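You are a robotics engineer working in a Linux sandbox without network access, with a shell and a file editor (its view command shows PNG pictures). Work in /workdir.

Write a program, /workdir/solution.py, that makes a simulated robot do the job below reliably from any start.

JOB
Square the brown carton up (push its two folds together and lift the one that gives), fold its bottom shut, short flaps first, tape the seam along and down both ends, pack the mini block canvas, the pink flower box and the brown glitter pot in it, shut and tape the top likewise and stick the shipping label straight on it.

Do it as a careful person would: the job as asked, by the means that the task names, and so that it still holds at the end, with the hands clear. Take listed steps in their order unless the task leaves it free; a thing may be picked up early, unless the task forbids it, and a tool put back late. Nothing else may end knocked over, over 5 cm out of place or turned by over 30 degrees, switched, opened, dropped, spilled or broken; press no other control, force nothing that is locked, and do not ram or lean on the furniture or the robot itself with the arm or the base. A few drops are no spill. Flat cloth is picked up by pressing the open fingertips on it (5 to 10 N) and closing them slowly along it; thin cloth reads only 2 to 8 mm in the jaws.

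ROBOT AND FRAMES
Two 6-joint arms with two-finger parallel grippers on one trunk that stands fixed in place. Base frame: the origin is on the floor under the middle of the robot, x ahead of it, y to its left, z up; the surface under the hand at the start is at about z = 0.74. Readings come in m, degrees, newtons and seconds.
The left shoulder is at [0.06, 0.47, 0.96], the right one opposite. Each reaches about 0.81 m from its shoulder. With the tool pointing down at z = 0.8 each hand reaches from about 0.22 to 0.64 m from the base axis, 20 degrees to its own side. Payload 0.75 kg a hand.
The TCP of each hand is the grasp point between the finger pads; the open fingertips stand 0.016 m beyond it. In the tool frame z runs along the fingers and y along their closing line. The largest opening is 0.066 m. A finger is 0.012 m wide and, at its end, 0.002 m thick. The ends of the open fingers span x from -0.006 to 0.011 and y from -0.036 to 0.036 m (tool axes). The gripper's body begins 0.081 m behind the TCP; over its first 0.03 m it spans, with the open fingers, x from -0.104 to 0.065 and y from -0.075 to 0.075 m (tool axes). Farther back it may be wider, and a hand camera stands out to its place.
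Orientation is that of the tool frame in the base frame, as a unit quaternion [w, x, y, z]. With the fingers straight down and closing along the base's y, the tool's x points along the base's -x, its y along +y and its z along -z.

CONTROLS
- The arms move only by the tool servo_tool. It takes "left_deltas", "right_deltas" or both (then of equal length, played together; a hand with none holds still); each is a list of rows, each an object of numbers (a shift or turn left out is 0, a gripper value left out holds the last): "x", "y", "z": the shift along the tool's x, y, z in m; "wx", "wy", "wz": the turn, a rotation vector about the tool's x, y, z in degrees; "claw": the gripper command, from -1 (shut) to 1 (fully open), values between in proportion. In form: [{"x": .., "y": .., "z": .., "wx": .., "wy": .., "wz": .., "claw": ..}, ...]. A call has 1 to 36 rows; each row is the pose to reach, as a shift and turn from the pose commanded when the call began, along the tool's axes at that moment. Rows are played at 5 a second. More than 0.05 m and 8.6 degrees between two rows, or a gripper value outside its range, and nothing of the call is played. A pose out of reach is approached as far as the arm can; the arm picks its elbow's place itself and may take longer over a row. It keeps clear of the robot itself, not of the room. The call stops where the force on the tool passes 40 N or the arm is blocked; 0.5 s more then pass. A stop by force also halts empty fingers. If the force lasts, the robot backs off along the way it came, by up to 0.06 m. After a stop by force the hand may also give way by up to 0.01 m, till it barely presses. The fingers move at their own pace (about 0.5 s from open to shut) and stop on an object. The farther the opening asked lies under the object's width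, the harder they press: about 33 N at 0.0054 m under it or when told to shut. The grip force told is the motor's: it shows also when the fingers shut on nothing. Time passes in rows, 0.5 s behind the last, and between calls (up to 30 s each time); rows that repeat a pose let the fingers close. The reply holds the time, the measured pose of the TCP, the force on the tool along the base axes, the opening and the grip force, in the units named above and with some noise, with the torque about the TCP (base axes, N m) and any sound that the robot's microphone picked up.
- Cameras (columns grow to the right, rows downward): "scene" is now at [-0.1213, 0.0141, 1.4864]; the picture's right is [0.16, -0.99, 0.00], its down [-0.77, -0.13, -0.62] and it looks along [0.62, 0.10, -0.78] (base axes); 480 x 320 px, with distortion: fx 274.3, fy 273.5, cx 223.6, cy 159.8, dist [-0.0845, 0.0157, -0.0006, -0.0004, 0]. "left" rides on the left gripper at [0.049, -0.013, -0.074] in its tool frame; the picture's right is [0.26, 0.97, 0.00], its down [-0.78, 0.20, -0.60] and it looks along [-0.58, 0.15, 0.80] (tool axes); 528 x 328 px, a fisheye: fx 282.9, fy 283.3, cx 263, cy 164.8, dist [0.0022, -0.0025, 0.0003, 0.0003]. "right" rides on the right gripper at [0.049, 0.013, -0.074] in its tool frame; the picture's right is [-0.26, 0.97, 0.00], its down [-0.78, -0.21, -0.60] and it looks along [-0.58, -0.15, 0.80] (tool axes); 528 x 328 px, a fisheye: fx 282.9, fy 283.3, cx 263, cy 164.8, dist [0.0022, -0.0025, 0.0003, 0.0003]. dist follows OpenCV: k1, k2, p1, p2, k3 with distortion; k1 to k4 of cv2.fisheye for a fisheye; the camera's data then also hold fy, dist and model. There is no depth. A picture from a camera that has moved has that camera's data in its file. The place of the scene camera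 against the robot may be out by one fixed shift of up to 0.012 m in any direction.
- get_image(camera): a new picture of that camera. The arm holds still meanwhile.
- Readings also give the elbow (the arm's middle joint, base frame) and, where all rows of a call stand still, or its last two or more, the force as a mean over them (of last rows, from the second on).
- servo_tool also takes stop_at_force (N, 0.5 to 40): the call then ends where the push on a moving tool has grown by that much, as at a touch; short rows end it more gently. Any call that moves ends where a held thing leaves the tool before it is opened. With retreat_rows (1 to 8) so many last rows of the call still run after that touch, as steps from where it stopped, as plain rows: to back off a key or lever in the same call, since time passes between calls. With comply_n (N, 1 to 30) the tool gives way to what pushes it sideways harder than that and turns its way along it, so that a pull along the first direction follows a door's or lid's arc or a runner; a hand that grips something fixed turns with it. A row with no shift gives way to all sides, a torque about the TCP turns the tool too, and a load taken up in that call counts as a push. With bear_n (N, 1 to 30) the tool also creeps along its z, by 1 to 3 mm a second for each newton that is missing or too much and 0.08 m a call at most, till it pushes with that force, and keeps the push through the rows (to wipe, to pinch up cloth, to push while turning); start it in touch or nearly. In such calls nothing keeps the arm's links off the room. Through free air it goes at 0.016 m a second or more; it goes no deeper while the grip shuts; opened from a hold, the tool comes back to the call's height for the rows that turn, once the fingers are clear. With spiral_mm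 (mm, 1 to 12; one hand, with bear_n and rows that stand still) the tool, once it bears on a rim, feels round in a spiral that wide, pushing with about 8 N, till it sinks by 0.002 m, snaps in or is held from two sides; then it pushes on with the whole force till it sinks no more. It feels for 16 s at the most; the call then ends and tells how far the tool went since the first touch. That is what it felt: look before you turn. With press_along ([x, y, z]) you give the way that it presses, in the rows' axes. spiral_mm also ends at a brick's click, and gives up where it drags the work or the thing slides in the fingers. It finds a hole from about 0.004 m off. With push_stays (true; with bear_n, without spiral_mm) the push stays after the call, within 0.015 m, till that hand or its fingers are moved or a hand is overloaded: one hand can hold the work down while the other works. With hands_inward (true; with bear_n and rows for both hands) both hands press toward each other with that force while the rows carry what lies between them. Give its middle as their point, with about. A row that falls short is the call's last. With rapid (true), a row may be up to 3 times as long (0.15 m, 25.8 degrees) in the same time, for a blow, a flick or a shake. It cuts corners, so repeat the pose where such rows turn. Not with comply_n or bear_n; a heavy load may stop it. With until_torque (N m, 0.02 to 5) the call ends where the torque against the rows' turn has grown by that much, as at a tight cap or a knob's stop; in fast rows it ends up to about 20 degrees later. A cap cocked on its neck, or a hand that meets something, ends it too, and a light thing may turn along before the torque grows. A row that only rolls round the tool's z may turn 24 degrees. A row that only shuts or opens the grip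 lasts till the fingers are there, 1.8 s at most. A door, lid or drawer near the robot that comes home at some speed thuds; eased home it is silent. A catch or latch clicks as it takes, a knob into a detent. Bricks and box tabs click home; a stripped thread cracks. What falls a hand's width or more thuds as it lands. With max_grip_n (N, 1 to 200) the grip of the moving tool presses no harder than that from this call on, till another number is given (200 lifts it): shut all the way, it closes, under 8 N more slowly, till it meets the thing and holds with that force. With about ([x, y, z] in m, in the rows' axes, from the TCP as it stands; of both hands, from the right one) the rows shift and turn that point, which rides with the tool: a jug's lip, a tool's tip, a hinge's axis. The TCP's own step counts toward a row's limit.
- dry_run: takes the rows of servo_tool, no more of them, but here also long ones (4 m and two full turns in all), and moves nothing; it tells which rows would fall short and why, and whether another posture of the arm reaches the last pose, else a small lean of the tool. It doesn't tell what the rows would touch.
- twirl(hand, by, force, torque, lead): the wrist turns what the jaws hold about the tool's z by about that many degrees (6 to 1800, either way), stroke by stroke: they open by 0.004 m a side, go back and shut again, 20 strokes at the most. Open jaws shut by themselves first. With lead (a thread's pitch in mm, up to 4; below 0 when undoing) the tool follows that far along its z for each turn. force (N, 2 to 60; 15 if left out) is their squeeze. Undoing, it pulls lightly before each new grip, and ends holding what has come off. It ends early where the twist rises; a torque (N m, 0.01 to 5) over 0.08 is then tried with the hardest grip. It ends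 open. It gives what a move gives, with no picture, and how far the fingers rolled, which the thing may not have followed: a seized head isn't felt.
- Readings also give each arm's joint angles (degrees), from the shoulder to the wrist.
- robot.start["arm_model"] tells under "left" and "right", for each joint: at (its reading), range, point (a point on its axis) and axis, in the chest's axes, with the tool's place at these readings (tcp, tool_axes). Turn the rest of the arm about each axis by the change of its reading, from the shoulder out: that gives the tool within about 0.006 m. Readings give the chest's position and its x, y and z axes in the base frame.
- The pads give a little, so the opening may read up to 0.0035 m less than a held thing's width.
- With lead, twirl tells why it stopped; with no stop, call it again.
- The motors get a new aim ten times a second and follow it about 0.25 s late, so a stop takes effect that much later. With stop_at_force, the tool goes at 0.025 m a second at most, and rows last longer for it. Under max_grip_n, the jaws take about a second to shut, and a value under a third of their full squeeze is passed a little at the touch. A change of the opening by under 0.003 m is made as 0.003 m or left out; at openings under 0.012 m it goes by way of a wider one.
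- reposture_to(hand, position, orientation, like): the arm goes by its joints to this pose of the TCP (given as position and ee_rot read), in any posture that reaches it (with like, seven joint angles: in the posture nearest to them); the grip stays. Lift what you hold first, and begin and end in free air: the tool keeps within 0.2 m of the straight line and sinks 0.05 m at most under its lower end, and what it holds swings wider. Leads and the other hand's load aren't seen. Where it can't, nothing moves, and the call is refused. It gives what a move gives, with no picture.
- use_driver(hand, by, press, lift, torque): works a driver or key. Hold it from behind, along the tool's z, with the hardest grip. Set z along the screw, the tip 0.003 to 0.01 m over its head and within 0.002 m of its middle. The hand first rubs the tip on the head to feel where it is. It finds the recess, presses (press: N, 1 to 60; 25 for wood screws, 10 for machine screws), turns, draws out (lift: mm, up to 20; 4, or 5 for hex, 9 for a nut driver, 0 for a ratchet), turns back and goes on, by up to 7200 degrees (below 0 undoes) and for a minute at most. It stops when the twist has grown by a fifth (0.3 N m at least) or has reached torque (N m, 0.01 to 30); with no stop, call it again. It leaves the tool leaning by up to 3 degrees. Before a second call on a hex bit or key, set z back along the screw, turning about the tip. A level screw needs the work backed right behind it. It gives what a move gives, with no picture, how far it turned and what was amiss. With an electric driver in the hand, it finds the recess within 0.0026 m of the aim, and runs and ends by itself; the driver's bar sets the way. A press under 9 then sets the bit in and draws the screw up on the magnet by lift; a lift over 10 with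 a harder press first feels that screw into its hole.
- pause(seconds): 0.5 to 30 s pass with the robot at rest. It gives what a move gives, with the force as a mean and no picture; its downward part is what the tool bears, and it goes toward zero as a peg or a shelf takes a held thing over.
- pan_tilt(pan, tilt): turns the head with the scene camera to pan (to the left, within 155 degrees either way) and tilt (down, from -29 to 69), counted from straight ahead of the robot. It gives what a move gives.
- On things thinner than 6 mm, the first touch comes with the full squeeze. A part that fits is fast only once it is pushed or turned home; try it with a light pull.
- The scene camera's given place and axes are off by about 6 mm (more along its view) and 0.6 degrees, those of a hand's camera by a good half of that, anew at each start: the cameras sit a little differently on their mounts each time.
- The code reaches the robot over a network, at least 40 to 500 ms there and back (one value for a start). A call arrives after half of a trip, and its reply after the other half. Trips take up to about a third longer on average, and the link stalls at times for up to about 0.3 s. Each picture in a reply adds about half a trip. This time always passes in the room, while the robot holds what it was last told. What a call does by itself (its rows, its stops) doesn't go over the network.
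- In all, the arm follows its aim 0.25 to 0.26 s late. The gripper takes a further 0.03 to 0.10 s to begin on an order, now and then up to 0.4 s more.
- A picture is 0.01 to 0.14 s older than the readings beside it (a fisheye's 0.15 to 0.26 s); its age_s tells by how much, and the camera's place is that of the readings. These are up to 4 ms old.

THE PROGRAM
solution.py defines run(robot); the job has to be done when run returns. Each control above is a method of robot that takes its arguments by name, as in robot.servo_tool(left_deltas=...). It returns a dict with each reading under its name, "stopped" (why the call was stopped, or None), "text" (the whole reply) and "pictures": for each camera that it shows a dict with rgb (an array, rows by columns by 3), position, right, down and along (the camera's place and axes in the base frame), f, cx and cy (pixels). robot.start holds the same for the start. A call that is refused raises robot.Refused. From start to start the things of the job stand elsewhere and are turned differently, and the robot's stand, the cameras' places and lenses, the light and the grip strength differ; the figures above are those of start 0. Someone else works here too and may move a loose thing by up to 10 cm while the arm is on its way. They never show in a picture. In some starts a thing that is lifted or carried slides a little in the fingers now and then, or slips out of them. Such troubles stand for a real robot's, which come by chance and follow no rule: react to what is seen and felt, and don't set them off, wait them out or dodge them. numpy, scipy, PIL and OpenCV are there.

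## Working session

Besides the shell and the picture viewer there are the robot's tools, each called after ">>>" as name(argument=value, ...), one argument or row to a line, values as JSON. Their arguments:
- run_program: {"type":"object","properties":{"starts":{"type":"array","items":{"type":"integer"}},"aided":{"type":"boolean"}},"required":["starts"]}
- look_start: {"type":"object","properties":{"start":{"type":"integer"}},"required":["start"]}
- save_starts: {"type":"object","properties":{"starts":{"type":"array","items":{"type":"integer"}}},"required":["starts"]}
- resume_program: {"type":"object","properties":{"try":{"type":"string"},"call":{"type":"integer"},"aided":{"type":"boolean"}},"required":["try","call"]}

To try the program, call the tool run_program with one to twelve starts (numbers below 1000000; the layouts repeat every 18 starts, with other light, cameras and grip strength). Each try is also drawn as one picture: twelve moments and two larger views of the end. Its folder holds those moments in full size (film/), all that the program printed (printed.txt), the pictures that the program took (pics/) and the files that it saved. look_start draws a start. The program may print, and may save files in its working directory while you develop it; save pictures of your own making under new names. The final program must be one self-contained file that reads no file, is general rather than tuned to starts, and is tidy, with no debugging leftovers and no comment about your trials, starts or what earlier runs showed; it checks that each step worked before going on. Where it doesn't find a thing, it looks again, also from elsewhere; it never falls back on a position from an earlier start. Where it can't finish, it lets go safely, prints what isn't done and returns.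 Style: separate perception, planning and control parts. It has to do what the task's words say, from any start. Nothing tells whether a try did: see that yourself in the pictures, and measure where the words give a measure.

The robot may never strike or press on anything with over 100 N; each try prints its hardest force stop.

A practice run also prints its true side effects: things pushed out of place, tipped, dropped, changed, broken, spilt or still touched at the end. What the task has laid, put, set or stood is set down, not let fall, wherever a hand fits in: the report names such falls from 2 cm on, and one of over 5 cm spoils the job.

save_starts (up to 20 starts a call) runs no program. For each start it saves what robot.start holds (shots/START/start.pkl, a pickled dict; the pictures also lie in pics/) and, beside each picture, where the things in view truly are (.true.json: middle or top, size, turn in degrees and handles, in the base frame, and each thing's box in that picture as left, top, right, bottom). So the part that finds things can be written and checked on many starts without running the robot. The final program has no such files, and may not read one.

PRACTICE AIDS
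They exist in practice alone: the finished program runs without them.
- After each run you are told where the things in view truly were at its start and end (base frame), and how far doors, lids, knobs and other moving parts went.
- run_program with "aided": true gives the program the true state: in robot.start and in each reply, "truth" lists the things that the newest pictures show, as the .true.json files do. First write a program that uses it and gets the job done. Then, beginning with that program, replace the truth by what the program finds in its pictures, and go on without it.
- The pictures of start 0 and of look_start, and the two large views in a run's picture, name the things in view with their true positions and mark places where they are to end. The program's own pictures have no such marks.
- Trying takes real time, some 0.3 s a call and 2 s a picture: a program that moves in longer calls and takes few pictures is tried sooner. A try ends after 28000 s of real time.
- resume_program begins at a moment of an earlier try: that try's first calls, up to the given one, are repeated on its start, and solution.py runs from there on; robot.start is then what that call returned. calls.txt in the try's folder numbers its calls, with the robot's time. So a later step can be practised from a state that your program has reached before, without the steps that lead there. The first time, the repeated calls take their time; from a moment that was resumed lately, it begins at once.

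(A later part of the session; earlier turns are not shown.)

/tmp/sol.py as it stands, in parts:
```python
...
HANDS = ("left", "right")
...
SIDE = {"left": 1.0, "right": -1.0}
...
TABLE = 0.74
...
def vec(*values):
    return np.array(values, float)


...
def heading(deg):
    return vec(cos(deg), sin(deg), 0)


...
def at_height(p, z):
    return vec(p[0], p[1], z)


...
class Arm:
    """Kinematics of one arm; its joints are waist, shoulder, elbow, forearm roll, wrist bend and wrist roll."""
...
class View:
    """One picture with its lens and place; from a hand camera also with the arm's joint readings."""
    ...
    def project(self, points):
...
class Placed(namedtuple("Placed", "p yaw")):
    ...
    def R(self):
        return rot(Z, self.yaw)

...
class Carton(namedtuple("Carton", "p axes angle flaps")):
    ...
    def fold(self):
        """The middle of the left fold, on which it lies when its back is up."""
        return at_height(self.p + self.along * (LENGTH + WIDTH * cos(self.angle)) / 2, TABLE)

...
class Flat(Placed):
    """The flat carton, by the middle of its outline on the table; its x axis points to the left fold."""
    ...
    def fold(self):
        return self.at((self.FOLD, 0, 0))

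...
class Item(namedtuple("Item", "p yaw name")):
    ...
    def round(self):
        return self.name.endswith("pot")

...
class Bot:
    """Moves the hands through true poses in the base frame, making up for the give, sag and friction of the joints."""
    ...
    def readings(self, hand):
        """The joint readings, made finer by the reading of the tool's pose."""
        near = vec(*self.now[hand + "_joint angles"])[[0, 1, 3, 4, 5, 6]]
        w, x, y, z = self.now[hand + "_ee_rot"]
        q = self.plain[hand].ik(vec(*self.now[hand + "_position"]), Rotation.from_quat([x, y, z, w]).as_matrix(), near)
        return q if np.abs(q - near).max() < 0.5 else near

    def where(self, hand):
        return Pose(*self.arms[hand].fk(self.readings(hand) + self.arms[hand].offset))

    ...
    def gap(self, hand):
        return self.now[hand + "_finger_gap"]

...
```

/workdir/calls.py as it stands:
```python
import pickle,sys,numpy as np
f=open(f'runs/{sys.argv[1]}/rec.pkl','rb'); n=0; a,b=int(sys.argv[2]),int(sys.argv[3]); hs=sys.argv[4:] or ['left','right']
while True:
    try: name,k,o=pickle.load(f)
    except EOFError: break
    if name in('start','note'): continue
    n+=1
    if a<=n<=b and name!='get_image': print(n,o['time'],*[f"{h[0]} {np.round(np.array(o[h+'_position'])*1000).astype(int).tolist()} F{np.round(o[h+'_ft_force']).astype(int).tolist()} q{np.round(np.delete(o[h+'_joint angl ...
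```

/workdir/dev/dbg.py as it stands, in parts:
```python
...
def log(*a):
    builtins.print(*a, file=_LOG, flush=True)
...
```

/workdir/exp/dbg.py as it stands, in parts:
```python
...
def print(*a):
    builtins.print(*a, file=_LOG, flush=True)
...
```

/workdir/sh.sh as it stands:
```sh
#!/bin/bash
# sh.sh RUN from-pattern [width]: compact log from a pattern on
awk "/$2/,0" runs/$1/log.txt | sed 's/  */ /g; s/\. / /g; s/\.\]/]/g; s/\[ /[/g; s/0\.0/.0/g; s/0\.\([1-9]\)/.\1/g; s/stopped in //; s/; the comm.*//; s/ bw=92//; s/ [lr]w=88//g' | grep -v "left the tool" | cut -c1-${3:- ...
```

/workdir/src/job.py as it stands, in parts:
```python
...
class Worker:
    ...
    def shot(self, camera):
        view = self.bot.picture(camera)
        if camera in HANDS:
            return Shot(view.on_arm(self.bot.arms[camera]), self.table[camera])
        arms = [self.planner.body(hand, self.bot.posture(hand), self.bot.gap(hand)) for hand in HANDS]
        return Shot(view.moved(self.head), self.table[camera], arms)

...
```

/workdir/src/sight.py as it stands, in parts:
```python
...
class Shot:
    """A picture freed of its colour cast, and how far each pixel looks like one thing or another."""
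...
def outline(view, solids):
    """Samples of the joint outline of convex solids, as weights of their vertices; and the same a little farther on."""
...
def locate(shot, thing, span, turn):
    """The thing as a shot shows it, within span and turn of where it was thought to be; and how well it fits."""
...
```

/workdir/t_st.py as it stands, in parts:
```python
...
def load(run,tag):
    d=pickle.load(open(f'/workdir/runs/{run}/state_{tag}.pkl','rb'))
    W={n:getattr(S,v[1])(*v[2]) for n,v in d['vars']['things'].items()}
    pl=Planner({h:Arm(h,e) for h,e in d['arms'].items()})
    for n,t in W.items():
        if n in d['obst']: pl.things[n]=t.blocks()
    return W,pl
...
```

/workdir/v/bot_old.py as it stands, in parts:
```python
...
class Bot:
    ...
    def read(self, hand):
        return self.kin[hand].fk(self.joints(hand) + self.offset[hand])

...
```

```bash
cd /workdir && for r in $(ls -d runs/1[01]*); do n=$(basename $r); if [ -f $r/log.txt ]; then echo "$n $(grep -E 'lift |sure|TROUBLE|== turn_up' $r/log.txt | sed '/== turn_up/,$d' | sed 's/   lift left/ L/; s/   lift right/R/; s/   sure/s/; s/TROUBLE n=[0-9]* t=[0-9]*/!/; s/ lw=.*//' | cut -c1-22 | tr '\n' ' ')"; fi; done | cut -c1-190
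```

```text
100_start0 
101_start0    !! call 48 STOP sto    !! call 50 STOP sto    !! call 51 STOP sto    !! call 59 STOP sto    !! call 61 STOP sto 
102_start0 s 0.39  bw=148 
102_start1 s 0.37  bw=145 
103_start0 
104_start0 s 0.39  bw=148 
104_start3 s 0.43  bw=147 
105_start0 s 0.38  bw=146 
105_start2 s 0.43  bw=147 
105_start3 s 0.40  bw=147 
105_start4 ! a hand was stopped ( ! a hand was stopped ( ! the brown carton kee 
106_start4 s 0.40  bw=150 
106_start5 s 0.33  bw=147 
106_start6 s 0.54  bw=147 
106_start7 s 0.49  bw=147 
106_start8 s -0.12  bw=178 ! the right fold does  ! the hands have no ro ! the hands have no ro 
106_start9 s 0.46  bw=146 
107_start10 s 0.43  bw=146 
107_start12 s 0.47  bw=147 
107_start14 s 0.51  bw=148 
107_start4 s 0.48  bw=146 
107_start5 s 0.25  bw=146 
107_start8 ! the hands have no ro ! the hands have no ro ! the hands have no ro 
108_start11  L 2.7 R 4.0 s 0.43  bw=145 
108_start12  L 3.2 R 1.2 s 0.52  bw=148 
108_start15  L 1.7 R 2.0 s 0.44  bw=147 
108_start16  L 1.7 R 2.7 s 0.51  bw=146 
108_start4  L 1.1 R 0.5 s 0.46  bw=146 
108_start8 ! the hands have no ro ! the hands have no ro ! the hands have no ro 
109_start1  L 2.0 R 2.2 s 0.39  bw=145 
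109_start11  L 2.4 R 3.6 s 0.34  bw=145 
109_start12  L 2.9 R 0.7 s 0.49  bw=147 
109_start15  L 1.7 R 1.3 s 0.46  bw=146 
109_start17  L 2.1 R 0.9 s 0.51  bw=147 
109_start8  L 2.1 R 1.1 s 0.50  bw=148 
110_start12  L 2.5 R 2.2 s 0.44  bw=146 
110_start13  L 1.6 R 3.2 s 0.38  bw=146 
110_start17  L 2.2 R 1.0 s 0.50  bw=148 
110_start8  L 1.8 R 1.2 s 0.50  bw=146 
111_start12  L 2.3 R 0.8 s 0.56  bw=147 
111_start17  L 2.3 R 2.1 s 0.47  bw=147 
111_start22  L 1.6 R -0.3 s 0.35  bw=147 
111_start27  L 2.2 R 1.0 s 0.50  bw=147 
111_start29  L 2.5 R 4.6 s 0.40  bw=146 
111_start8  L 2.0 R 1.3 s 0.51  bw=147 
112_start19  L 2.3 R 2.0 s 0.36  bw=145 
112_start23  L 2.6 R 1.7 s 0.34  bw=147 
112_start26  L 2.5 R 1.6 s 0.56  bw=146 
112_start27  L 2.7 R 0.8 s 0.52  bw=146 
112_start30  L 2.4 R 1.3 s 0.50  bw=146 
112_start35  L 2.0 R 0.7 s 0.54  bw=146 
113_start18  L 0.9 R 2.0 s 0.36  bw=147 
113_start19  L 2.5 R 3.2 s 0.39  bw=146 
113_start20  L 2.0 R 1.6 s 0.34  bw=147 
113_start21  L 1.9 R 2.0 s 0.48  bw=146 
113_start26  L 2.0 R 2.4 s 0.53  bw=146 
113_start35  L 2.2 R 0.9 s 0.56  bw=147 
114_start26  L 2.0 R 1.9 s 0.55  bw=146 
114_start27  L 2.5 R 0.5 s 0.58  bw=147 
114_start35  L 1.8 R 0.9 s 0.53  bw=147 
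115_start24  L 4.4 R 1.9 s 0.49  bw=167 ! the carton does not   L 1.9 R 1.2 s -0.61  bw=169 ! the right fold does   L 1.8 R 0.9 s -0.42  bw=172 ! the right fold does  
115_start25  L 1.6 R 1.8 s 0.36  bw=147 
115_start28  L 2.4 R 1.4 s 0.41  bw=146 
115_start31  L 2.0 R 2.4 s 0.39  bw=146 
115_start32  L 1.6 R 2.2 s 0.45  bw=147 
115_start33  L 1.3 ! the right hand does   L 1.4 R -7.4 s -0.57  bw=178 ! the right fold does   L 1.5 R -7.4 s -0.78  bw=178    !! call 205 STOP st ! the right fold does  
115_start34  L 1.4 R 0.6 s 0.50  bw=147 
115_start44  L 2.7 R 0.8 s 0.49  bw=146 
115_start45  L 2.0 R 1.2 s -0.71  bw=177 ! the right fold does   L 2.2 R 1.4 s 0.06  bw=178 ! the carton does not   L 2.0 R 1.3 s -0.86  bw=178    !! call 213 STOP st ! a hand was stopped ( 
```

```bash
cd /workdir && python3 calls.py 115_start45 70 92 | cut -c1-150; cat grab.py | head -30; ./sh.sh 115_start45 "" 170 | sed -n '41,90p' | grep -v "canvas\|er box\|er pot"
```

```text
70 122.9 l [430 38 803] F[-8 8 4] q[42 44 78 32 46 14] g6 r [410 -385 812] F[-1 0 0] q[-3 20 122 45 47 -30] g14 
71 124.7 l [431 34 759] F[-8 8 5] q[42 50 76 34 42 11] g6 r [410 -385 812] F[0 1 -1] q[-3 20 122 45 47 -30] g14 
72 125.7 l [431 35 754] F[-8 8 4] q[42 50 76 35 42 11] g6 r [410 -385 812] F[0 0 0] q[-3 20 122 45 47 -30] g14 
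73 126.7 l [431 34 753] F[-7 8 5] q[42 50 76 35 41 11] g6 r [410 -385 812] F[-1 0 0] q[-3 20 122 45 47 -30] g14 
74 127.7 l [431 34 752] F[-6 6 5] q[42 50 76 35 41 10] g6 r [410 -385 812] F[-1 0 0] q[-3 20 122 45 47 -30] g14 
75 128.7 l [431 34 752] F[-9 9 8] q[42 50 76 35 41 10] g6 r [410 -385 812] F[-1 1 -1] q[-3 20 122 45 47 -30] g14 
76 129.7 l [431 34 752] F[-10 10 10] q[42 50 76 35 41 10] g6 r [410 -385 812] F[1 0 0] q[-3 20 122 45 47 -30] g14 
77 130.7 l [431 33 752] F[-10 11 14] q[42 50 76 36 41 10] g6 r [410 -385 812] F[-1 0 0] q[-3 20 122 45 47 -30] g14 
78 132.4 l [432 33 752] F[-9 11 12] q[42 50 76 36 41 10] g6 r [408 -384 768] F[-4 0 5] q[-3 28 122 50 42 -37] g14 
79 133.4 l [432 33 752] F[-10 11 14] q[42 50 76 36 41 10] g6 r [409 -383 764] F[-3 0 4] q[-3 28 122 52 42 -38] g14 
80 134.4 l [432 33 752] F[-10 11 14] q[42 50 76 36 41 10] g6 r [408 -383 763] F[-5 -1 5] q[-3 29 122 52 42 -38] g14 
81 135.4 l [432 33 752] F[-9 10 14] q[42 50 76 36 41 10] g6 r [408 -383 761] F[-7 -1 6] q[-3 29 122 52 42 -39] g14 
82 136.4 l [432 33 752] F[-10 10 14] q[42 50 76 36 41 10] g6 r [409 -383 761] F[-9 -1 11] q[-3 29 122 52 42 -39] g14 
83 137.4 l [432 33 752] F[-10 10 13] q[42 50 76 36 41 10] g6 r [408 -383 760] F[-14 -2 18] q[-3 29 122 52 42 -39] g13 
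84 138.9 l [434 29 752] F[-12 13 7] q[42 51 74 35 42 12] g6 r [412 -375 761] F[1 -2 -4] q[-2 29 122 53 41 -38] g14 
85 142.8 l [437 27 752] F[-6 23 4] q[42 51 74 34 41 10] g4 r [410 -372 790] F[4 -18 -7] q[-1 24 122 49 45 -32] g12 
86 145.0 l [436 33 760] F[11 1 -11] q[42 50 75 33 43 12] g5 r [413 -362 834] F[0 -12 -6] q[1 17 121 44 48 -23] g13 
88 147.3 l [435 66 816] F[11 -9 -5] q[39 40 82 33 46 11] g6 r [406 -340 836] F[0 0 -6] q[4 17 121 45 48 -22] g14 
89 151.3 l [434 66 816] F[8 -7 -5] q[39 40 82 33 46 11] g6 r [407 -360 848] F[3 2 -6] q[28 23 105 -21 69 47] g14 
90 154.2 l [300 301 1000] F[5 -2 0] q[40 -23 127 -8 57 15] g6 r [407 -360 848] F[2 2 -6] q[28 23 105 -21 69 47] g14 
91 156.6 l [300 301 1000] F[5 -2 0] q[40 -23 127 -8 57 15] g6 r [317 -496 1018] F[6 -1 4] q[-9 -31 129 4 63 -6] g14 
"""grab.py scale cols x0 y0 x1 y1 RUN:n[,n..] ... -> v/a.png from the pictures in rec.pkl"""
import pickle,sys,numpy as np,cv2
def calls(run):
    f=open(f'runs/{run}/rec.pkl','rb'); n=0
    while True:
        try: name,k,o=pickle.load(f)
        except Exception: return
        if name in('start','note'): continue
        n+=1; yield n,name,k,o
if __name__=='__main__':
    sc,cols=float(sys.argv[1]),int(sys.argv[2]); x0,y0,x1,y1=map(int,sys.argv[3:7]); ims=[]
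    for a in sys.argv[7:]:
        run,ns=a.split(':'); want=[range(int(v.split('-')[0]),int(v.split('-')[-1])+1) for v in ns.split(',')]
        for n,name,k,o in calls(run):
            if name=='get_image' and any(n in w for w in want):
                im=np.array(o['pictures'][k['camera']]['rgb'])
                im=cv2.resize(im[y0:y1,x0:x1] if k['camera']=='scene' else im,(int((x1-x0)*sc),int((y1-y0)*sc)),interpolation=cv2.INTER_CUBIC)
                ims.append(cv2.putText(im.copy(),f'{run[:3]}/{run[9:]} {n}',(2,12),0,.4,(255,255,0),1))
    ims+=[ims[0]*0]*(-len(ims)%cols)
    cv2.imwrite('v/a.png',np.vstack([np.hstack(ims[i:i+cols]) for i in range(0,len(ims),cols)])[...,::-1])
 choose 1.0 [0, {'right': .0}] 0s
 see n=106 carton [.392 -.128] 85 s.88 err[3 -1 0] 0
 see n=108 carton [.392 -.128] 85 s.77 err[3 -1 0] 0
 see n=113 carton [.391 -.177] 86 s.87 err[3 -1 0] -0
 see n=114 carton [.391 -.176] 86 s.88 err[3 -1 0] -0
 choose .93 [-.035, array([.4 , -.06, .74])] 0s
 see n=118 carton [.391 -.177] 86 s.88 err[3 -1 0] -0
 see n=121 carton [.391 -.177] 86 s.84 err[3 -1 0] -0
 lift left 2.2
 lift right 1.4
 sure .06 bw=178
 recognised n=147 flat [.387 -.26 ] 89 a0 err[2 -2 0] 0
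TROUBLE n=147 t=239 the carton does not stay square
 see n=148 carton [.387 -.26 ] 89 s.85 err[2 -2 0] 0
 recovered n=148
 choose 1.0 [0, {'right': .0}] 0s
 see n=149 carton [.387 -.26 ] 89 s.85 err[2 -2 0] 0
 see n=151 carton [.387 -.26 ] 89 s.74 err[2 -2 0] 0
 see n=156 carton [.382 -.262] 90 s.75 err[1 -2 0] 0
 see n=157 carton [.382 -.262] 90 s.75 err[1 -2 0] 0
 choose 1.0 [0, {'right': .0}] 0s
 see n=161 carton [.382 -.262] 90 s.75 err[1 -2 0] 0
 see n=163 carton [.356 -.263] 90 s.71 err[-25 -3 0] -0
 see n=165 carton [.356 -.263] 90 s.75 err[-25 -3 0] -0
 see n=167 carton [.356 -.263] 90 s.67 err[-25 -3 0] -0
 see n=172 carton [.426 -.189] 85 s.91 err[3 -1 0] 0
 see n=173 carton [.426 -.189] 85 s.92 err[3 -1 0] 0
 choose 1.0 [0, {'right': .0}] 0s
 see n=177 carton [.426 -.189] 85 s.92 err[3 -1 0] 0
 see n=179 carton [.426 -.189] 85 s.82 err[3 -1 0] 0
 see n=184 carton [.386 -.192] 86 s.84 err[3 -1 0] -0
 see n=185 carton [.386 -.192] 86 s.83 err[3 -1 0] -0
 choose 1.0 [-.035, array([.4 , -.06, .74])] 0s
 see n=189 carton [.386 -.192] 86 s.84 err[3 -1 0] -0
 see n=192 carton [.386 -.193] 86 s.80 err[3 -2 0] -0
 lift left 2.0
 lift right 1.3
```

```bash
cd /workdir && for r in $(ls -d runs/1[01]*); do n=$(basename $r); if [ -f $r/log.txt ]; then a=$(grep -A1 -m1 -E 'choose .*array' $r/log.txt | tr '\n' ' ' | sed 's/array(\[//; s/0.74\])\]//; s/see n=[0-9]* carton//; s/  */ /g; s/ s0.*//'); [ -n "$a" ] && echo "$n $a"; fi; done | awk '{print}' | grep -v "\[0, " | cut -c1-100; python3 grab.py 2.2 2 60 60 400 300 115_start45:87,140 115_start24:74,115
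```

```text
102_start1  choose 1.0 [0.035, 0.4 , -0.06, 0s [ 0.394 -0.209] 86
104_start3  choose -0.21 [0.035, 0.4 , -0.06, 1s [ 0.388 -0.223] 90
105_start2  choose 0.57 [0.035, 0.4 , -0.06, 1s [ 0.435 -0.116] 87
105_start3  choose -0.21 [0.035, 0.4 , -0.06, 1s [ 0.389 -0.223] 90
105_start4  choose 1.0 [0.035, 0.4 , -0.06, 0s [ 0.434 -0.241] 86
106_start4  choose 1.0 [0.035, 0.4 , -0.06, 0s [ 0.429 -0.239] 86
106_start5  choose 0.99 [0.035, 0.4 , -0.06, 1s [ 0.397 -0.195] 83
106_start6  choose 0.89 [-0.02, 0.4 , -0.06, 1s [ 0.356 -0.081] 91
106_start7  choose 0.91 [0.02, 0.4 , -0.06, 0s [ 0.421 -0.184] 82
106_start9  choose 0.02 [0.02, 0.4 , -0.06, 1s [ 0.438 -0.17 ] 90
107_start12  choose 0.48 [0.035, 0.4 , -0.06, 1s [ 0.44 -0.234] 80
107_start14  choose 0.38 [-0.035, 0.4 , -0.072, 0.74 ])] 1s [ 0.413 -0.172] 78
107_start4  choose 1.0 [0.035, 0.4 , -0.06, 0s [ 0.433 -0.231] 86
107_start5  choose 0.84 [0.035, 0.4 , -0.06, 1s [ 0.396 -0.194] 85
108_start11  choose 0.59 [0.035, 0.4 , -0.072, 0.74 ])] 2s [ 0.391 -0.214] 90
108_start12  choose 0.86 [0.035, 0.4 , -0.06, 0s [ 0.432 -0.233] 82
108_start15  choose 1.0 [0.035, 0.4 , -0.06, 0s [ 0.411 -0.189] 93
108_start16  choose 0.58 [0.035, 0.4 , -0.06, 2s [ 0.396 -0.214] 88
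108_start4  choose 1.0 [0.035, 0.4 , -0.06, 0s [ 0.438 -0.233] 88
109_start1  choose 1.0 [0.035, 0.4 , -0.06, 0s [ 0.395 -0.209] 86
109_start11  choose 0.59 [0.035, 0.4 , -0.072, 0.74 ])] 1s [ 0.39 -0.214] 90
109_start12  choose 0.74 [0.035, 0.4 , -0.06, 1s [ 0.437 -0.233] 82
109_start15  choose 0.98 [0.035, 0.4 , -0.06, 0s [ 0.417 -0.191] 92
109_start17  choose 0.73 [0.035, 0.4 , -0.06, 2s [ 0.433 -0.17 ] 90
109_start8  choose 1.0 [0.02, 0.4 , -0.06, 0s [ 0.417 -0.159] 93
110_start12  choose 0.68 [0.035, 0.4 , -0.06, 1s [ 0.438 -0.233] 81
110_start13  choose 0.03 [0.035, 0.4 , -0.06, 1s [ 0.389 -0.215] 90
110_start17  choose 0.7 [0.035, 0.4 , -0.06, 2s [ 0.433 -0.171] 90
110_start8  choose 1.0 [0.02, 0.4 , -0.06, 0s [ 0.416 -0.16 ] 93
111_start12  choose 0.57 [0.035, 0.4 , -0.06, 1s [ 0.438 -0.233] 80
111_start17  choose 0.71 [0.035, 0.4 , -0.06, 3s [ 0.433 -0.17 ] 90
111_start22  choose 0.72 [0.035, 0.4 , -0.06, 1s [ 0.439 -0.232] 87
111_start27  choose 0.69 [-0.02, 0.4 , -0.06, 1s [ 0.394 -0.17 ] 87
111_start29  choose 0.59 [0.035, 0.4 , -0.072, 0.74 ])] 1s [ 0.39 -0.214] 90
111_start8  choose 0.31 [0.035, 0.4 , -0.06, 1s [ 0.418 -0.171] 94
112_start19  choose 1.0 [0.035, 0.4 , -0.06, 0s [ 0.387 -0.212] 86
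112_start23  choose 1.0 [0.035, 0.4 , -0.06, 0s [ 0.399 -0.188] 84
112_start26  choose 0.12 [0.02, 0.4 , -0.06, 1s [ 0.417 -0.176] 93
112_start27  choose 0.91 [-0.035, 0.4 , -0.06, 1s [ 0.387 -0.169] 87
112_start30  choose 0.74 [0.035, 0.4 , -0.06, 1s [ 0.435 -0.233] 81
112_start35  choose 0.85 [0.035, 0.4 , -0.06, 1s [ 0.431 -0.169] 90
113_start18  choose 1.0 [0.035, 0.4 , -0.06, 0s [ 0.389 -0.19 ] 88
113_start19  choose 1.0 [0.035, 0.4 , -0.06, 0s [ 0.386 -0.213] 86
113_start20  choose 0.9 [0.02, 0.4 , -0.06, 0s [ 0.439 -0.109] 85
113_start21  choose 0.25 [0.035, 0.4 , -0.072, 0.74 ])] 1s [ 0.387 -0.223] 90
113_start26  choose 0.68 [0.035, 0.4 , -0.06, 1s [ 0.416 -0.174] 89
113_start35  choose 0.84 [0.035, 0.4 , -0.06, 1s [ 0.431 -0.17 ] 90
114_start26  choose 0.64 [0.035, 0.4 , -0.06, 1s [ 0.415 -0.174] 89
114_start27  choose 0.99 [-0.035, 0.4 , -0.06, 0s [ 0.387 -0.169] 87
114_start35  choose 0.83 [0.035, 0.4 , -0.06, 1s [ 0.431 -0.169] 90
115_start28  choose 0.9 [-0.02, 0.4 , -0.06, 0s [ 0.388 -0.194] 87
115_start31  choose 0.36 [0.035, 0.4 , -0.072, 0.74 ])] 1s [ 0.388 -0.215] 90
115_start32  choose 0.07 [0.02, 0.4 , -0.06, 1s [ 0.387 -0.17 ] 82
115_start33  choose 1.0 [0.02, 0.4 , -0.06, 0s [ 0.406 -0.192] 89
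115_start34  choose 0.03 [0.035, 0.4 , -0.06, 1s [ 0.388 -0.212] 91
115_start44  choose 0.57 [0.035, 0.4 , -0.06, 2s [ 0.415 -0.173] 91
115_start45  choose 1.0 [-0.035, 0.4 , -0.06, 1s [ 0.386 -0.17 ] 86
```

View /workdir/v/a.png

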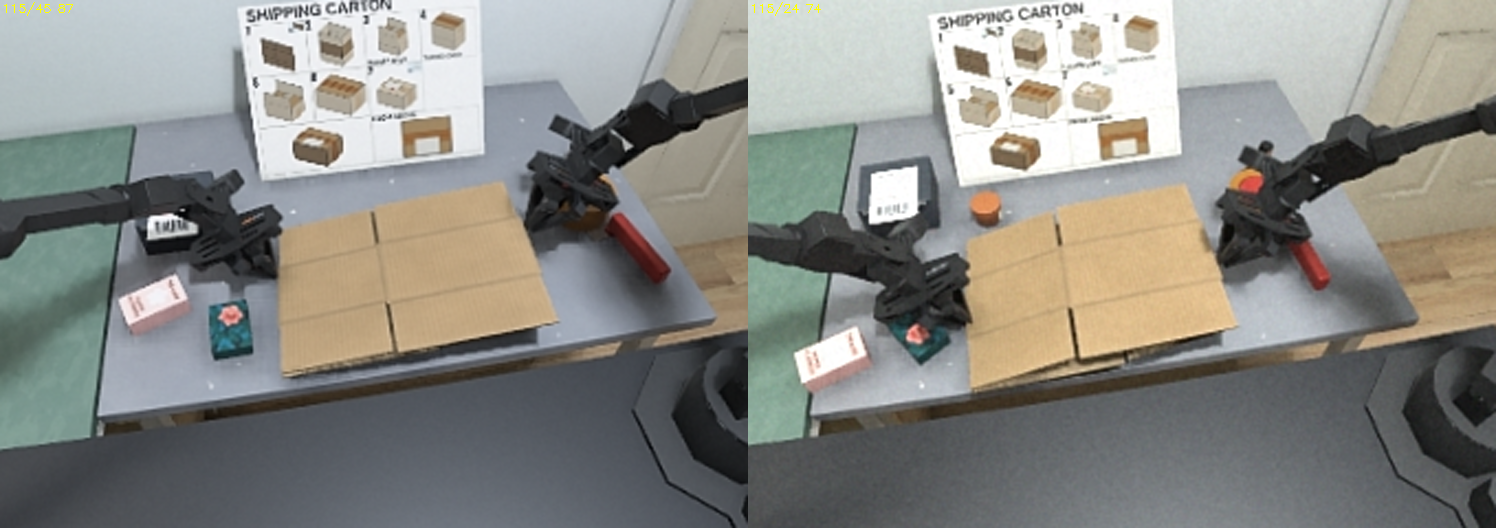

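```bash
cd /workdir && cat t_st.py | head -30; cat > t_sq.py <<'EOF'
"""t_sq.py RUN.. : tips and forces during each squaring, against the true carton"""
import sys,pickle,glob,os,re
exec(''.join(open(f'src/{n}.py').read() for n in 'base things sight route ways bot'.split()))
np.set_printoptions(precision=1,suppress=True,linewidth=200)
def recs(run):
    f=open(f'runs/{run}/rec.pkl','rb'); n=0
    while True:
        try: name,k,o=pickle.load(f)
        except Exception: return
        if name=='note': continue
        n+=name!='start'
        yield n,name,k,o
class R0: pass
for run in sys.argv[1:]:
    try: S=pickle.load(open(f'runs/{run}/state_square.pkl','rb'))
    except Exception as e: print(run,'no state'); continue
    b=None; T={}; hist=[]; first=None
    ends=[int(m) for m in re.findall(r'recognised n=(\d+)',open(f'runs/{run}/log.txt').read().split('== turn_up')[0])]
    for n,name,k,o in recs(run):
        if n>max(ends): break
        if name=='start':
            r=R0(); r.start=o; b=Bot(r); b.arms.update({h:Arm(h,e) for h,e in S['arms'].items()})
        b.now.update(o)
        if name in('get_image','start'):
            t={t['name']:t for t in o.get('truth') or []}
            if first is None: first=t['brown carton back wall']['now']
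            if len(hist)>12 and 'brown carton back wall' in t:
                c=T['brown carton']; yaw=c['yaw']+180; p=np.array(c['centre'])+.08*heading(c['yaw']); p[2]=TABLE; fl=Flat(p,yaw); s=f'{run[:3]}/{run[9:]:2} n{n} a0={180-first:.1f} {180-T["brown carton back wall"]["now"]:.1f}'
                for H in (hist[-3],hist[-2]):
                    for h in HANDS:
                        P,g,F=H[h]; tip=P.p+P.R@vec(.002,-SIDE[h]*(g/2+.002),.014)-fl.fold
                        s+=f" {h[0]}[{-tip@heading(yaw)*1e3-380*(h=='right'):3.0f} {tip@heading(yaw+90)*1e3:3.0f} {(tip[2]+fl.fold[2]-TABLE)*1e3:4.1f}]"
                        if H is hist[-2]: s+=f"F{F[1]:.0f},{F[2]:.0f} g{g*1e3:.1f}"
                    s+=' |'
                print(s,f'-> {180-t["brown carton back wall"]["now"]:.0f}')
            T.update(t); hist=[]
        elif name=='servo_tool': hist.append({h:(b.where(h),b.gap(h),o[h+'_ft_force']) for h in HANDS})
EOF
python3 t_sq.py 112_start27 114_start27 115_start45 115_start24 115_start33 115_start25 115_start28 115_start31 115_start32 115_start34 115_start44 113_start18 113_start19 113_start20 113_start21
```

```text
import pickle,os,sys
os.system('cd /workdir; cat src/base.py src/things.py src/sight.py src/route.py src/ways.py src/bot.py src/job.py > /tmp/sol.py'); sys.path.insert(0,'/tmp')
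from sol import *
import sol as S
np.set_printoptions(precision=3,suppress=True,linewidth=200)
def load(run,tag):
    d=pickle.load(open(f'/workdir/runs/{run}/state_{tag}.pkl','rb'))
    W={n:getattr(S,v[1])(*v[2]) for n,v in d['vars']['things'].items()}
    pl=Planner({h:Arm(h,e) for h,e in d['arms'].items()})
    for n,t in W.items():
        if n in d['obst']: pl.things[n]=t.blocks()
    return W,pl
def why(pl,plan,ignore=(),hands=HANDS):
    o=''
    for h,P in joined(plan).items():
        if h not in hands: continue
        t=pl.track(h,P); J=np.array(t.joints); a=pl.arms[h]
        m=np.minimum(J-a.offset-a.LOW,a.HIGH-J+a.offset); i,k=np.unravel_index(m.argmin(),m.shape)
        c={n:[pl.clearance(h,[q],P[0].gap or .02,[m for m in pl.things if m!=n]) for q in J] for n in pl.things if n not in ignore}; n=min(c,key=lambda n:min(c[n]))
        o+=f' | {h[0]} m{t.margin:.0f} j{k}={J[i,k]:.0f}@{i/len(J):.2f} c{min(c[n])*1000:.0f} {n[-6:]}@{np.argmin(c[n])/len(J):.2f}'
    return o
112/27 n86 a0=2.0 2.0 l[ -3 -38  7.0] r[ -0 -38 10.3] | l[ -2 -43  6.8]F24,3 g1.8 r[ -4 -36 40.0]F-17,-5 g10.4 | -> 34
114/27 n87 a0=2.0 2.0 l[ -4 -38  7.1] r[ -1 -41 10.0] | l[ -3 -42  7.4]F27,4 g1.8 r[ -4 -38 38.3]F-16,-6 g10.6 | -> 33
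115/45 n87 a0=2.0 2.0 l[ -3 -40  6.8] r[  1 -40 10.4] | l[ -2 -43  6.7]F23,4 g4.0 r[ -2 -37 39.7]F-18,-7 g12.2 | -> 3
115/45 n139 a0=2.0 2.0 l[ -3 -42  6.7] r[  1 -39 12.9] | l[ 46  -4 13.4]F4,0 g6.3 r[-36 -23 41.7]F2,-8 g19.1 | -> 2
115/45 n211 a0=2.0 2.0 l[ -1 -43  6.7] r[  2 -39 13.3] | l[ 11 -36  7.7]F19,1 g4.6 r[-10 -31 39.7]F-13,-8 g21.1 | -> 2
115/24 n74 a0=2.0 2.0 l[ -0  23 10.3] r[  6  20 10.1] | l[  4  24 12.8]F16,-6 g8.5 r[ -7  22 40.8]F-15,-8 g11.8 | -> 13
115/24 n118 a0=2.0 2.0 l[-24 -15  6.6] r[-22 -17 13.2] | l[-14 -11 11.5]F13,-7 g4.1 r[-33 -11 39.9]F-12,-7 g20.0 | -> 11
115/24 n158 a0=2.0 2.0 l[-28 -38  8.4] r[-21 -46 12.5] | l[-21 -35 10.9]F17,4 g8.1 r[-31 -46 38.0]F-16,-7 g16.6 | -> 8
115/33 n129 a0=2.0 2.0 l[-31  13 86.6] r[ 19  12 84.6] | l[-302 105 247.4]F-5,0 g4.1 r[ 20  12 85.1]F0,-6 g13.9 | -> 2
115/33 n160 a0=2.0 2.0 l[ -6  11  6.0] r[ -5  14  1.6] | l[ -4  11  5.5]F19,3 g1.4 r[ -9  19 32.2]F-18,-4 g16.4 | -> 2
115/33 n204 a0=2.0 2.0 l[ -7  13  5.6] r[ -0  12  4.3] | l[ -1  16  7.2]F18,3 g2.0 r[-12  18 32.2]F-16,-6 g21.1 | -> 2
115/25 n113 a0=2.0 2.0 l[ -0  -5  6.2] r[  4   1 11.7] | l[  2  -9  6.2]F13,1 g1.8 r[  0   4 38.5]F-16,-6 g11.5 | -> 33
115/28 n88 a0=2.0 2.0 l[ -1 -22  7.2] r[  2 -18 10.8] | l[  0 -24  8.3]F28,4 g3.5 r[ -2 -13 40.7]F-18,-5 g12.0 | -> 34
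115/31 n94 a0=2.0 2.0 l[ -7  29  6.6] r[ -3  32 11.0] | l[ -6  22  6.9]F28,3 g3.2 r[ -8  36 40.8]F-20,-6 g11.9 | -> 34
115/32 n132 a0=2.0 2.0 l[ -1  11  6.3] r[  8  16  9.9] | l[ -3   8  6.0]F25,4 g3.1 r[ -4  16 41.2]F-18,-6 g11.8 | -> 33
115/34 n127 a0=2.0 2.0 l[ -0  32  6.2] r[  3  37  9.8] | l[  1  30  5.7]F26,4 g2.2 r[ -1  41 39.1]F-20,-6 g11.0 | -> 33
115/44 n115 a0=2.0 2.0 l[  3  35  7.3] r[  6  40 10.1] | l[  4  32  7.5]F23,3 g2.9 r[  2  45 38.5]F-17,-6 g12.1 | -> 34
113/18 n97 a0=2.0 2.0 l[ -4  34  5.3] r[  6  41 10.5] | l[ -3  32  5.1]F28,5 g3.0 r[ -6  44 40.1]F-19,-6 g12.0 | -> 33
113/19 n113 a0=2.0 2.0 l[ -2  28  7.3] r[  1  31 10.7] | l[ -0  23  7.2]F22,4 g2.0 r[ -1  33 40.6]F-20,-5 g11.2 | -> 34
113/20 n88 a0=2.0 2.0 l[ -4  13  6.9] r[  8  20 10.8] | l[ -3  13  6.2]F24,3 g3.2 r[ -3  20 40.7]F-15,-7 g12.2 | -> 33
113/21 n95 a0=2.0 2.0 l[  1  29  5.9] r[  5  35 11.3] | l[  2  21  6.3]F27,3 g3.0 r[  0  37 41.6]F-19,-6 g12.0 | -> 34
```

```bash
cd /workdir && sed -n '/^def calibrate/,/^def [a-z_]*(/p' src/sight.py; sed -n '/^class Arm/,/def chain/p' src/base.py; cat t_cal.py | head -30; grep -n "^def \|^class " src/sight.py
```

```text
def calibrate(flat, scene, shots):
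    """Finds how the arms' joints and the cameras are off, from pictures of the flat carton.

    Returns the arms as they truly are, the error of the scene camera, and the share of the edges that fit.
    """
    def watch(shot, place):
        return [watch_outline(shot, shot.like("card"), lambda x: flat.nudged(x).solids(), place),
                watch_creases(shot, lambda x: flat.nudged(x).creases(), place)]

    def arm(hand, x):
        return Arm(hand, x[9:24] if hand == "left" else x[24:])

    def placing(method, hand):
        return lambda x: method(arm(hand, x))

    observers = watch(scene, lambda x: scene.view.moved(x[3:9]))
    spread = [0.02, 0.02, 2] + [0.008] * 3 + [0.012] * 3
    for hand in HANDS:
        observers += [watch_fingers(shots[hand], placing(shots[hand][0].view.in_hand, hand))] * 3
        for shot in shots[hand]:
            observers += watch(shot, placing(shot.view.on_arm, hand))
        spread += [1.5] * 3 + [4] * 3 + [0.003] * 6 + [0.006] * 3
    x, errors = adjust(observers, spread, (45, 36, 28, 20, 14, 9, 6, 4, 3, 3, 2))
    return {hand: arm(hand, x) for hand in HANDS}, x[3:9], np.mean(errors < 1)
class Arm:
    """Kinematics of one arm; its joints are waist, shoulder, elbow, forearm roll, wrist bend and wrist roll."""
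    UPPER, FORE, HAND = vec(0.05955, 0, 0.3), 0.3, 0.1998
    LOW = vec(-175, -104, 2, -175, -105, -175)
    HIGH = vec(175, 70, 178, 175, 126, 175)
    TOOL = np.array([[0, 0, 1.0], [0, 1, 0], [-1, 0, 0]])

    def __init__(self, hand, error=np.zeros(15)):
        """error: true joint angles less their readings, the shoulder's shift, and the camera's shift and turn."""
        self.hand, self.side = hand, SIDE[hand]
        self.shoulder = vec(0.06, 0.47 * self.side, 0.96) + error[6:9]
        self.offset, self.mount = error[:6], error[9:]

    def chain(self, q):
from data import *
import time
def draw(shot,view,solids,im=None,col=(0,0,255)):
    im=np.clip(shot.rgb,0,255).astype(np.uint8) if im is None else im
    mix,_=outline(view,solids)
    for a in view.project(mix@np.vstack(solids)): cv2.circle(im,(int(round(a[0])),int(round(a[1]))),1 if view.fisheye else 0,col,-1)
    return im
def trueflat(T):
    t=T['brown carton']; return Flat(at_height(np.array(t['centre'])+.08*heading(t['yaw']),TABLE),t['yaw']+180)
def shotsof(run):
    P,T=pics(run); arms,head,cast=pickle.load(open(run+'/cal.pkl','rb')); arms={h:Arm(h,e) for h,e in arms.items()}
    return [(t,k,Shot(v.on_arm(arms[k]) if k in HANDS else v.moved(head),cast[k]),tr) for t,k,v,tr in P],T
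F0=Flat(vec(.44,-.18,TABLE),90)
if __name__=='__main__':
  for run in sys.argv[1:]:
    P,T=pics(run); t0=time.time()
    cast={c:table_colour([v for t,k,v,_ in P if k==c and t in('first','calib')]) for c in HANDS+('scene',)}
    scene=Shot(P[0][2],cast['scene']); flat=locate(scene,F0,.24,60)[0]; tf=trueflat(T)
    shots={h:[Shot(v,cast[h]) for t,k,v,_ in P if k==h and t=='calib'] for h in HANDS}
    arms,head,ok=calibrate(flat,scene,shots); fl=locate(Shot(P[0][2].moved(head),cast['scene']),flat,.04,6)[0]
    print(run[-2:],((fl.p-tf.p)[:2]*1000).round(1),round(fl.yaw-tf.yaw,1),round(ok,2),'L',arms['left'].offset.round(1),'R',arms['right'].offset.round(1),round(time.time()-t0))
    pickle.dump(({h:np.r_[a.offset,a.shoulder-Arm(h).shoulder,a.mount] for h,a in arms.items()},head,cast),open(run+'/cal.pkl','wb'))
5:def ramp(values, low, high):
9:def sample(image, uv, outside=None):
14:def filled(likeness, reach):
23:def level_grid(centre, half, cell):
29:def table_colour(views):
41:class Shot:
98:def hulls(view, solids):
106:def outline(view, solids):
126:def profiles(view, points, ahead, reach):
134:def peak_of(scores, offsets):
141:def along_edge(image, grid, normal):
146:def watch_outline(shot, likeness, model, place=None):
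170:def watch_creases(shot, model, place):
189:def adjust(observers, spread, reaches):
209:def search(shot, thing, span, turns, ring=0.016):
235:def locate(shot, thing, span, turn):
253:def silhouette(view, solids):
260:def favours(shot, thing, rival):
266:def short_flap_angle(shot, carton, side):
276:def gun_slip(shot, hand, slip):
288:def seated(shot, hand):
294:def sharpest_edge(shot, line, direction, offsets, sign):
304:def off_seam(shot, carton, gun):
319:def taped(shot, points, across):
328:def area_inside(shot, carton, colour):
335:def watch_fingers(shots, place):
345:def calibrate(flat, scene, shots):
```

```bash
cd /workdir && sed -n 95,208p src/sight.py; sed -n 335,344p src/sight.py; cat > t_cal2.py <<'EOF'
"""offline calibration of a run: setup(run) -> flat, scene, shots, truth"""
from t_st import *
def recs(run):
    f=open(f'/workdir/runs/{run}/rec.pkl','rb'); n=0
    while True:
        try: name,k,o=pickle.load(f)
        except Exception: return
        if name=='note': continue
        n+=name!='start'
        yield n,name,k,o
class R0: pass
def setup(run):
    d=pickle.load(open(f'/workdir/runs/{run}/state_square.pkl','rb')); tab=d['vars']['table']; views={h:[] for h in HANDS}; scenes=[]
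    for n,name,k,o in recs(run):
        if n>=d['n']: break
        if name=='start': r=R0(); r.start=o; b=Bot(r); continue
        b.now.update(o)
        if name=='get_image':
            c=k['camera']; v=View(o['pictures'][c],b.readings(c) if c in HANDS else None)
            if c in HANDS: views[c].append(Shot(v,tab[c]))
            else: scenes.append(Shot(v,tab[c])); T={t['name']:t for t in o['truth']}
    t=T['brown carton']; tf=Flat(at_height(np.array(t['centre'])+.08*heading(t['yaw']),TABLE),t['yaw']+180)
    flat=locate(scenes[-2],tf,.1,20)[0]
    return flat,scenes[-2],views,tf,d
def draw(shot,view,solids,im=None,col=(0,0,255)):
    im=np.clip(shot.rgb,0,255).astype(np.uint8) if im is None else im
    mix,_=outline(view,solids)
    for a in view.project(mix@np.vstack(solids)): cv2.circle(im,(int(round(a[0])),int(round(a[1]))),1 if view.fisheye else 0,col,-1)
    return im
if __name__=='__main__':
    import glob
    np.set_printoptions(precision=1)
    for r in sorted(glob.glob('runs/11[345]*')):
        d=pickle.load(open(r+'/state_square.pkl','rb')); print(r[5:8],r[14:],*[f"{h[0]}{e[:6]}{np.round(e[6:12]*1e3).astype(int)}{np.degrees(e[12:])}".replace('  ',' ') for h,e in d['arms'].items()])
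EOF
python3 t_cal2.py
```

```text
        return shot


def hulls(view, solids):
    """For each convex solid the indices, among all their vertices, of its outline as the camera sees it."""
    c = (np.vstack(solids) - view.p) @ view.R
    flat = (c[:, :2] / np.maximum(c[:, 2:], 0.01)).astype(np.float32)
    starts = np.cumsum([0] + [len(solid) for solid in solids])
    return [a + cv2.convexHull(flat[a:b], returnPoints=False)[:, 0] for a, b in zip(starts, starts[1:])], flat


def outline(view, solids):
    """Samples of the joint outline of convex solids, as weights of their vertices; and the same a little farther on."""
    rings, flat = hulls(view, solids)
    first, second = np.concatenate(rings), np.concatenate([np.roll(ring, -1) for ring in rings])
    uv = view.project(np.vstack(solids))
    counts = np.clip(np.round(np.linalg.norm(uv[second] - uv[first], axis=1) / (8 if view.fisheye else 3)), 0, 60).astype(int)
    counts[(counts == 0) & (np.arange(len(counts)) % 2 == 0)] = 1
    edge = np.repeat(np.arange(len(counts)), counts)
    t = np.concatenate([(np.arange(n) + 0.5) / n for n in counts if n])
    mix = np.eye(len(flat))[first[edge]] * (1 - t[:, None]) + np.eye(len(flat))[second[edge]] * t[:, None]
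    step = (np.eye(len(flat))[second[edge]] - np.eye(len(flat))[first[edge]]) * 0.01
    c = (mix @ np.vstack(solids) - view.p) @ view.R
    beyond = c[:, :2] / np.maximum(c[:, 2:], 0.01) + unit(flat[second] - flat[first])[edge][:, ::-1] * (1, -1) * 3 / view.f[0]
    free = c[:, 2] > 0.03
    for ring in rings:
        side, to = flat[np.roll(ring, -1)] - flat[ring], beyond[:, None] - flat[ring]
        free &= (side[:, 0] * to[..., 1] - side[:, 1] * to[..., 0]).min(1) < 0
    return mix[free], (mix + step)[free]


def profiles(view, points, ahead, reach):
    """Pixels of points on an edge, the edge's outward normals, and offsets along these with their pixels."""
    uv = view.project(points)
    normal = unit(view.project(ahead) - uv)[:, ::-1] * (1, -1)
    offsets = np.arange(-reach - 3, reach + 3.01, 0.5)
    return uv, normal, offsets, uv[:, None] + normal[:, None] * offsets[:, None]


def peak_of(scores, offsets):
    """Where each row of scores is highest, between its samples."""
    k = np.clip(scores.argmax(1), 1, scores.shape[1] - 2)
    a, b, c = (scores[np.arange(len(k)), k + d] for d in (-1, 0, 1))
    return offsets[k] + np.clip((c - a) / (4 * np.maximum(2 * b - a - c, 1e-6)), -0.5, 0.5)


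def along_edge(image, grid, normal):
    tangent = normal[:, None, ::-1] * (-1, 1)
    return sum(sample(image, grid + tangent * k) for k in (-1.5, 0, 1.5)) / 3


def watch_outline(shot, likeness, model, place=None):
    """An observer of the outline of the solids model(x), as seen from the view place(x)."""
    place = place or (lambda x: shot.view)

    def observe(x, reach):
        view, solids = place(x), model(x)
        mix, ahead = outline(view, solids)
        if not len(mix):
            return lambda x: np.zeros(0)
        uv, normal, offsets, grid = profiles(view, mix @ np.vstack(solids), ahead @ np.vstack(solids), reach)
        box = np.ones((1, 6), np.float32) / 6
        like = cv2.filter2D(along_edge(likeness, grid, normal), -1, box, anchor=(0, 0))
        clear = cv2.erode(sample(shot.known, grid, 0), np.ones((1, 11), np.uint8))[:, 6:-6] > 0.5
        score = (like[:, :-12] - like[:, 7:-5]) * clear * (1 - 0.4 * (offsets[6:-6] / reach) ** 2)
        rough = offsets[6:-6][score.argmax(1)]
        colours = along_edge(shot.rgb, grid, normal)
        change = np.linalg.norm(colours[:, 2:] - colours[:, :-2], axis=2)
        found = peak_of(change * ramp(np.abs(offsets[1:-1] - rough[:, None]), 3.0, 1.5), offsets[1:-1])
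        ok = score.max(1) > 0.3
        target, normal, mix = (uv + normal * found[:, None])[ok], normal[ok], mix[ok]
        return lambda x: ((place(x).project(mix @ np.vstack(model(x))) - target) * normal).sum(1)
    return observe


def watch_creases(shot, model, place):
    """An observer of the thin dark lines model(x) on card."""
    t = np.linspace(0.05, 0.95, 18)[:, None, None]

    def points(x, more=0.0):
        lines = model(x)
        return (lines[:, 0] + (lines[:, 1] - lines[:, 0]) * (t + more)).reshape(-1, 3)

    def observe(x, reach):
        uv, normal, offsets, grid = profiles(place(x), points(x), points(x, 0.01), reach + 1)
        light, card = along_edge(shot.light, grid, normal), sample(shot.like("card") * shot.known, grid, 0)
        even = (np.minimum(card[:, 16:], card[:, :-16]) > 0.8) & (np.abs(light[:, 16:] - light[:, :-16]) < 0.12)
        score = ((light[:, 16:] + light[:, :-16]) / 2 - light[:, 8:-8]) * even
        ok = (score.max(1) > 0.03) & (reach < 20)
        target = uv + normal * peak_of(score, offsets[8:-8])[:, None]
        return lambda x: ((place(x).project(points(x)) - target) * normal).sum(1)[ok]
    return observe


def adjust(observers, spread, reaches):
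    """The parameters, about zero with this spread, that suit the observers best; and the errors left, in pixels."""
    spread = np.asarray(spread, float)
    x = np.zeros(len(spread))
    for reach in reaches:
        measures = [observe(x, reach) for observe in observers]

        def errors(x):
            return np.concatenate([measure(x) for measure in measures])

        r = errors(x)
        J = np.column_stack([(errors(x + dx) - r) / 1e-3 for dx in np.diag(spread) * 1e-3])
        step, scale = np.zeros(len(x)), max(0.6, reach / 5)
        for _ in range(8):
            w = 1 / (scale ** 2 + (r + J @ step) ** 2) / 8
            step = -np.linalg.solve(J.T @ (J * w[:, None]) + np.eye(len(x)), J.T @ (w * r) + x / spread)
        x = x + step * spread
    return x, np.abs(errors(x))


def watch_fingers(shots, place):
    """An observer of the open fingertips, which are the one thing that is dark in all of a hand's shots."""
    finger = np.array([(x, y, 0.016) for x in (0.0084, -0.0013) for y in (0.033, 0.035)]
                      + [(x, y, -0.012) for x, wide in ((0.0144, 0.0455), (-0.0112, 0.0475)) for y in (0.0356, wide)])
    view = copy.copy(shots[0].view)
    view.rgb = np.sort([shot.view.rgb for shot in shots], axis=0)[-2]
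    shot = Shot(view, np.full(3, Shot.GREY)).unmasked()
    return watch_outline(shot, ramp(shot.light, -0.4, -0.8), lambda x: [finger, finger * (1, -1, 1)], place)


113 18 l[ 1.6 0.5 0.2 -6. -0.1 -0.4][-1 -4 0 1 1 -6][-0.1 -0.  0.3] r[ 0.4 0.4 -1. -1.5 2.2 4.4][ 0 4 -2 1 -1 -7][-0.3 0.1 0.1]
113 19 l[ 0.1 -0.  0.1 0.1 -1.8 1.6][ 0 1 0 -3 -1 2][ 0.1 -0.2 -0.2] r[-0.3 0.2 -0.4 1. -0.5 4.7][ 0 -2 0 2 2 -2][-0.3 -0.1 0.2]
113 20 l[ 1.3 0. -0.1 -2.5 -1.8 4.7][ 0 0 0 0 0 -1][ 0.1 -0.3 0.1] r[-0.5 -0.  0.3 0.5 -0.1 -1.5][ 0 0 1 0 -1 -4][-0.3 -0.3 0.2]
113 21 l[ 0.2 -0.4 0.2 1.4 -3.3 1.9][-1 2 0 -2 0 -1][ 0.4 -0. -0. ] r[-0.8 -0.3 0.5 1.2 -0.4 -0.2][ 0 -2 1 -7 -2 6][-0.4 -0.  0.2]
113 26 l[ 0.3 0.  0.2 0.5 -0.5 6.4][ 0 -2 0 1 -1 0][-0.1 -0.1 -0.5] r[-0.4 0.4 0.8 -2.9 1.1 2.3][ 1 2 5 -3 3 -4][ 0.7 -0.3 -0. ]
113 35 l[-1.2 0.  0.1 3.3 1.9 -2. ][ 1 2 1 0 1 -1][ 0.2 -0.2 -0. ] r[ 0.7 0.3 -0.2 -1.7 1. -1. ][-1 -1 0 0 -1 -1][ 0. -0.1 -0.2]
114 26 l[ 0.2 -0.  0.3 0.5 -0.5 6.3][ 0 -3 0 2 -2 0][-0.1 -0.1 -0.6] r[-0.4 0.4 0.7 -3.  1.1 2.3][ 1 3 5 -3 2 -4][ 0.6 -0.3 -0.1]
114 27 l[-0.8 -0.4 0.3 2.3 -0.5 1.4][ 0 3 0 2 -5 -5][ 0.3 -0.4 -0.1] r[ 0.8 -0.1 0.1 -1.2 -1.3 -2.4][ 0 -1 -1 4 2 -6][0.1 0.1 0.1]
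114 35 l[-1.3 0.  0.1 3.2 1.9 -2. ][ 1 1 1 1 1 -1][ 0.2 -0.3 0. ] r[ 0.7 0.3 -0.2 -1.7 1. -1. ][-1 0 0 0 -1 -1][ 0. -0.1 -0.2]
115 24 l[-0.8 0. -0.1 1.  1.7 -0.4][ 1 1 0 2 -1 -2][-0. -0.1 0.2] r[ 1.3 0.2 -0.5 -1.4 -1.5 0.6][-1 -2 -1 -5 1 3][-0.3 -0.2 0.3]
115 25 l[-0.4 0.1 -0.1 2.9 -1.2 0.5][ 0 2 1 -4 2 4][0.1 0.1 0.1] r[-0.6 -0.1 -0.1 1.2 1.7 1.6][ 1 -3 0 -2 -2 -3][ 0.1 -0.2 0. ]
115 28 l[ 0.8 0.2 0.2 -1.6 -1.2 1.1][-1 0 1 4 0 -4][ 0. -0.1 -0.3] r[-0.8 -0.1 0.4 0.9 1.5 -1. ][ 1 1 1 -2 -1 1][-0.2 0.  0.4]
115 31 l[ 0.2 -0.1 0.1 -1.8 0.8 1. ][ 0 1 -1 -4 0 6][ 0.2 -0. -0. ] r[ 0.6 -0.1 0.1 0.4 -1.8 -1.9][-1 0 0 4 0 -4][ 0.2 -0.1 -0. ]
115 32 l[-0.7 -0.2 0.3 1.5 -0.7 0.4][ 1 -1 0 0 1 -2][ 0.1 -0.2 -0.3] r[ 0.9 -0.1 0.2 -2.4 -1.6 -2. ][ 0 0 -1 1 3 -6][-0.3 -0.1 -0.1]
115 33 l[-1.2 -0.2 0.4 0.8 1.7 -3.2][ 2 0 0 0 1 -1][-0.3 -0. -0.2] r[ 1.2 0.5 1. -5.7 -2.1 4.9][-1 0 0 -4 3 1][ 0. -0.1 -0. ]
115 34 l[ 1.7 0.4 -0.1 -3.9 -1.7 1.7][-2 -2 1 6 -3 -6][ 0.2 0. -0.3] r[-0.1 0.5 0.5 -2.7 0.3 -5.1][ 0 3 4 -3 -4 -2][-0.1 0.2 -0.2]
115 44 l[ 0.3 -0.2 0.4 0.5 -0.6 6.3][-1 -2 -1 -2 -5 -1][-0.1 -0.2 -0.3] r[-0.3 0.3 0.8 -2.9 1.1 2.3][ 0 2 4 0 -2 0][ 0.4 -0.3 0.7]
115 45 l[-0.6 -0.2 0.3 2.2 -0.5 1.3][ 1 2 1 0 2 -5][-0.1 0.1 0.1] r[ 0.7 0.  0.1 -1.1 -1.3 -2.5][-1 -2 0 -4 -1 0][ 0.2 -0.1 -0.1]
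```

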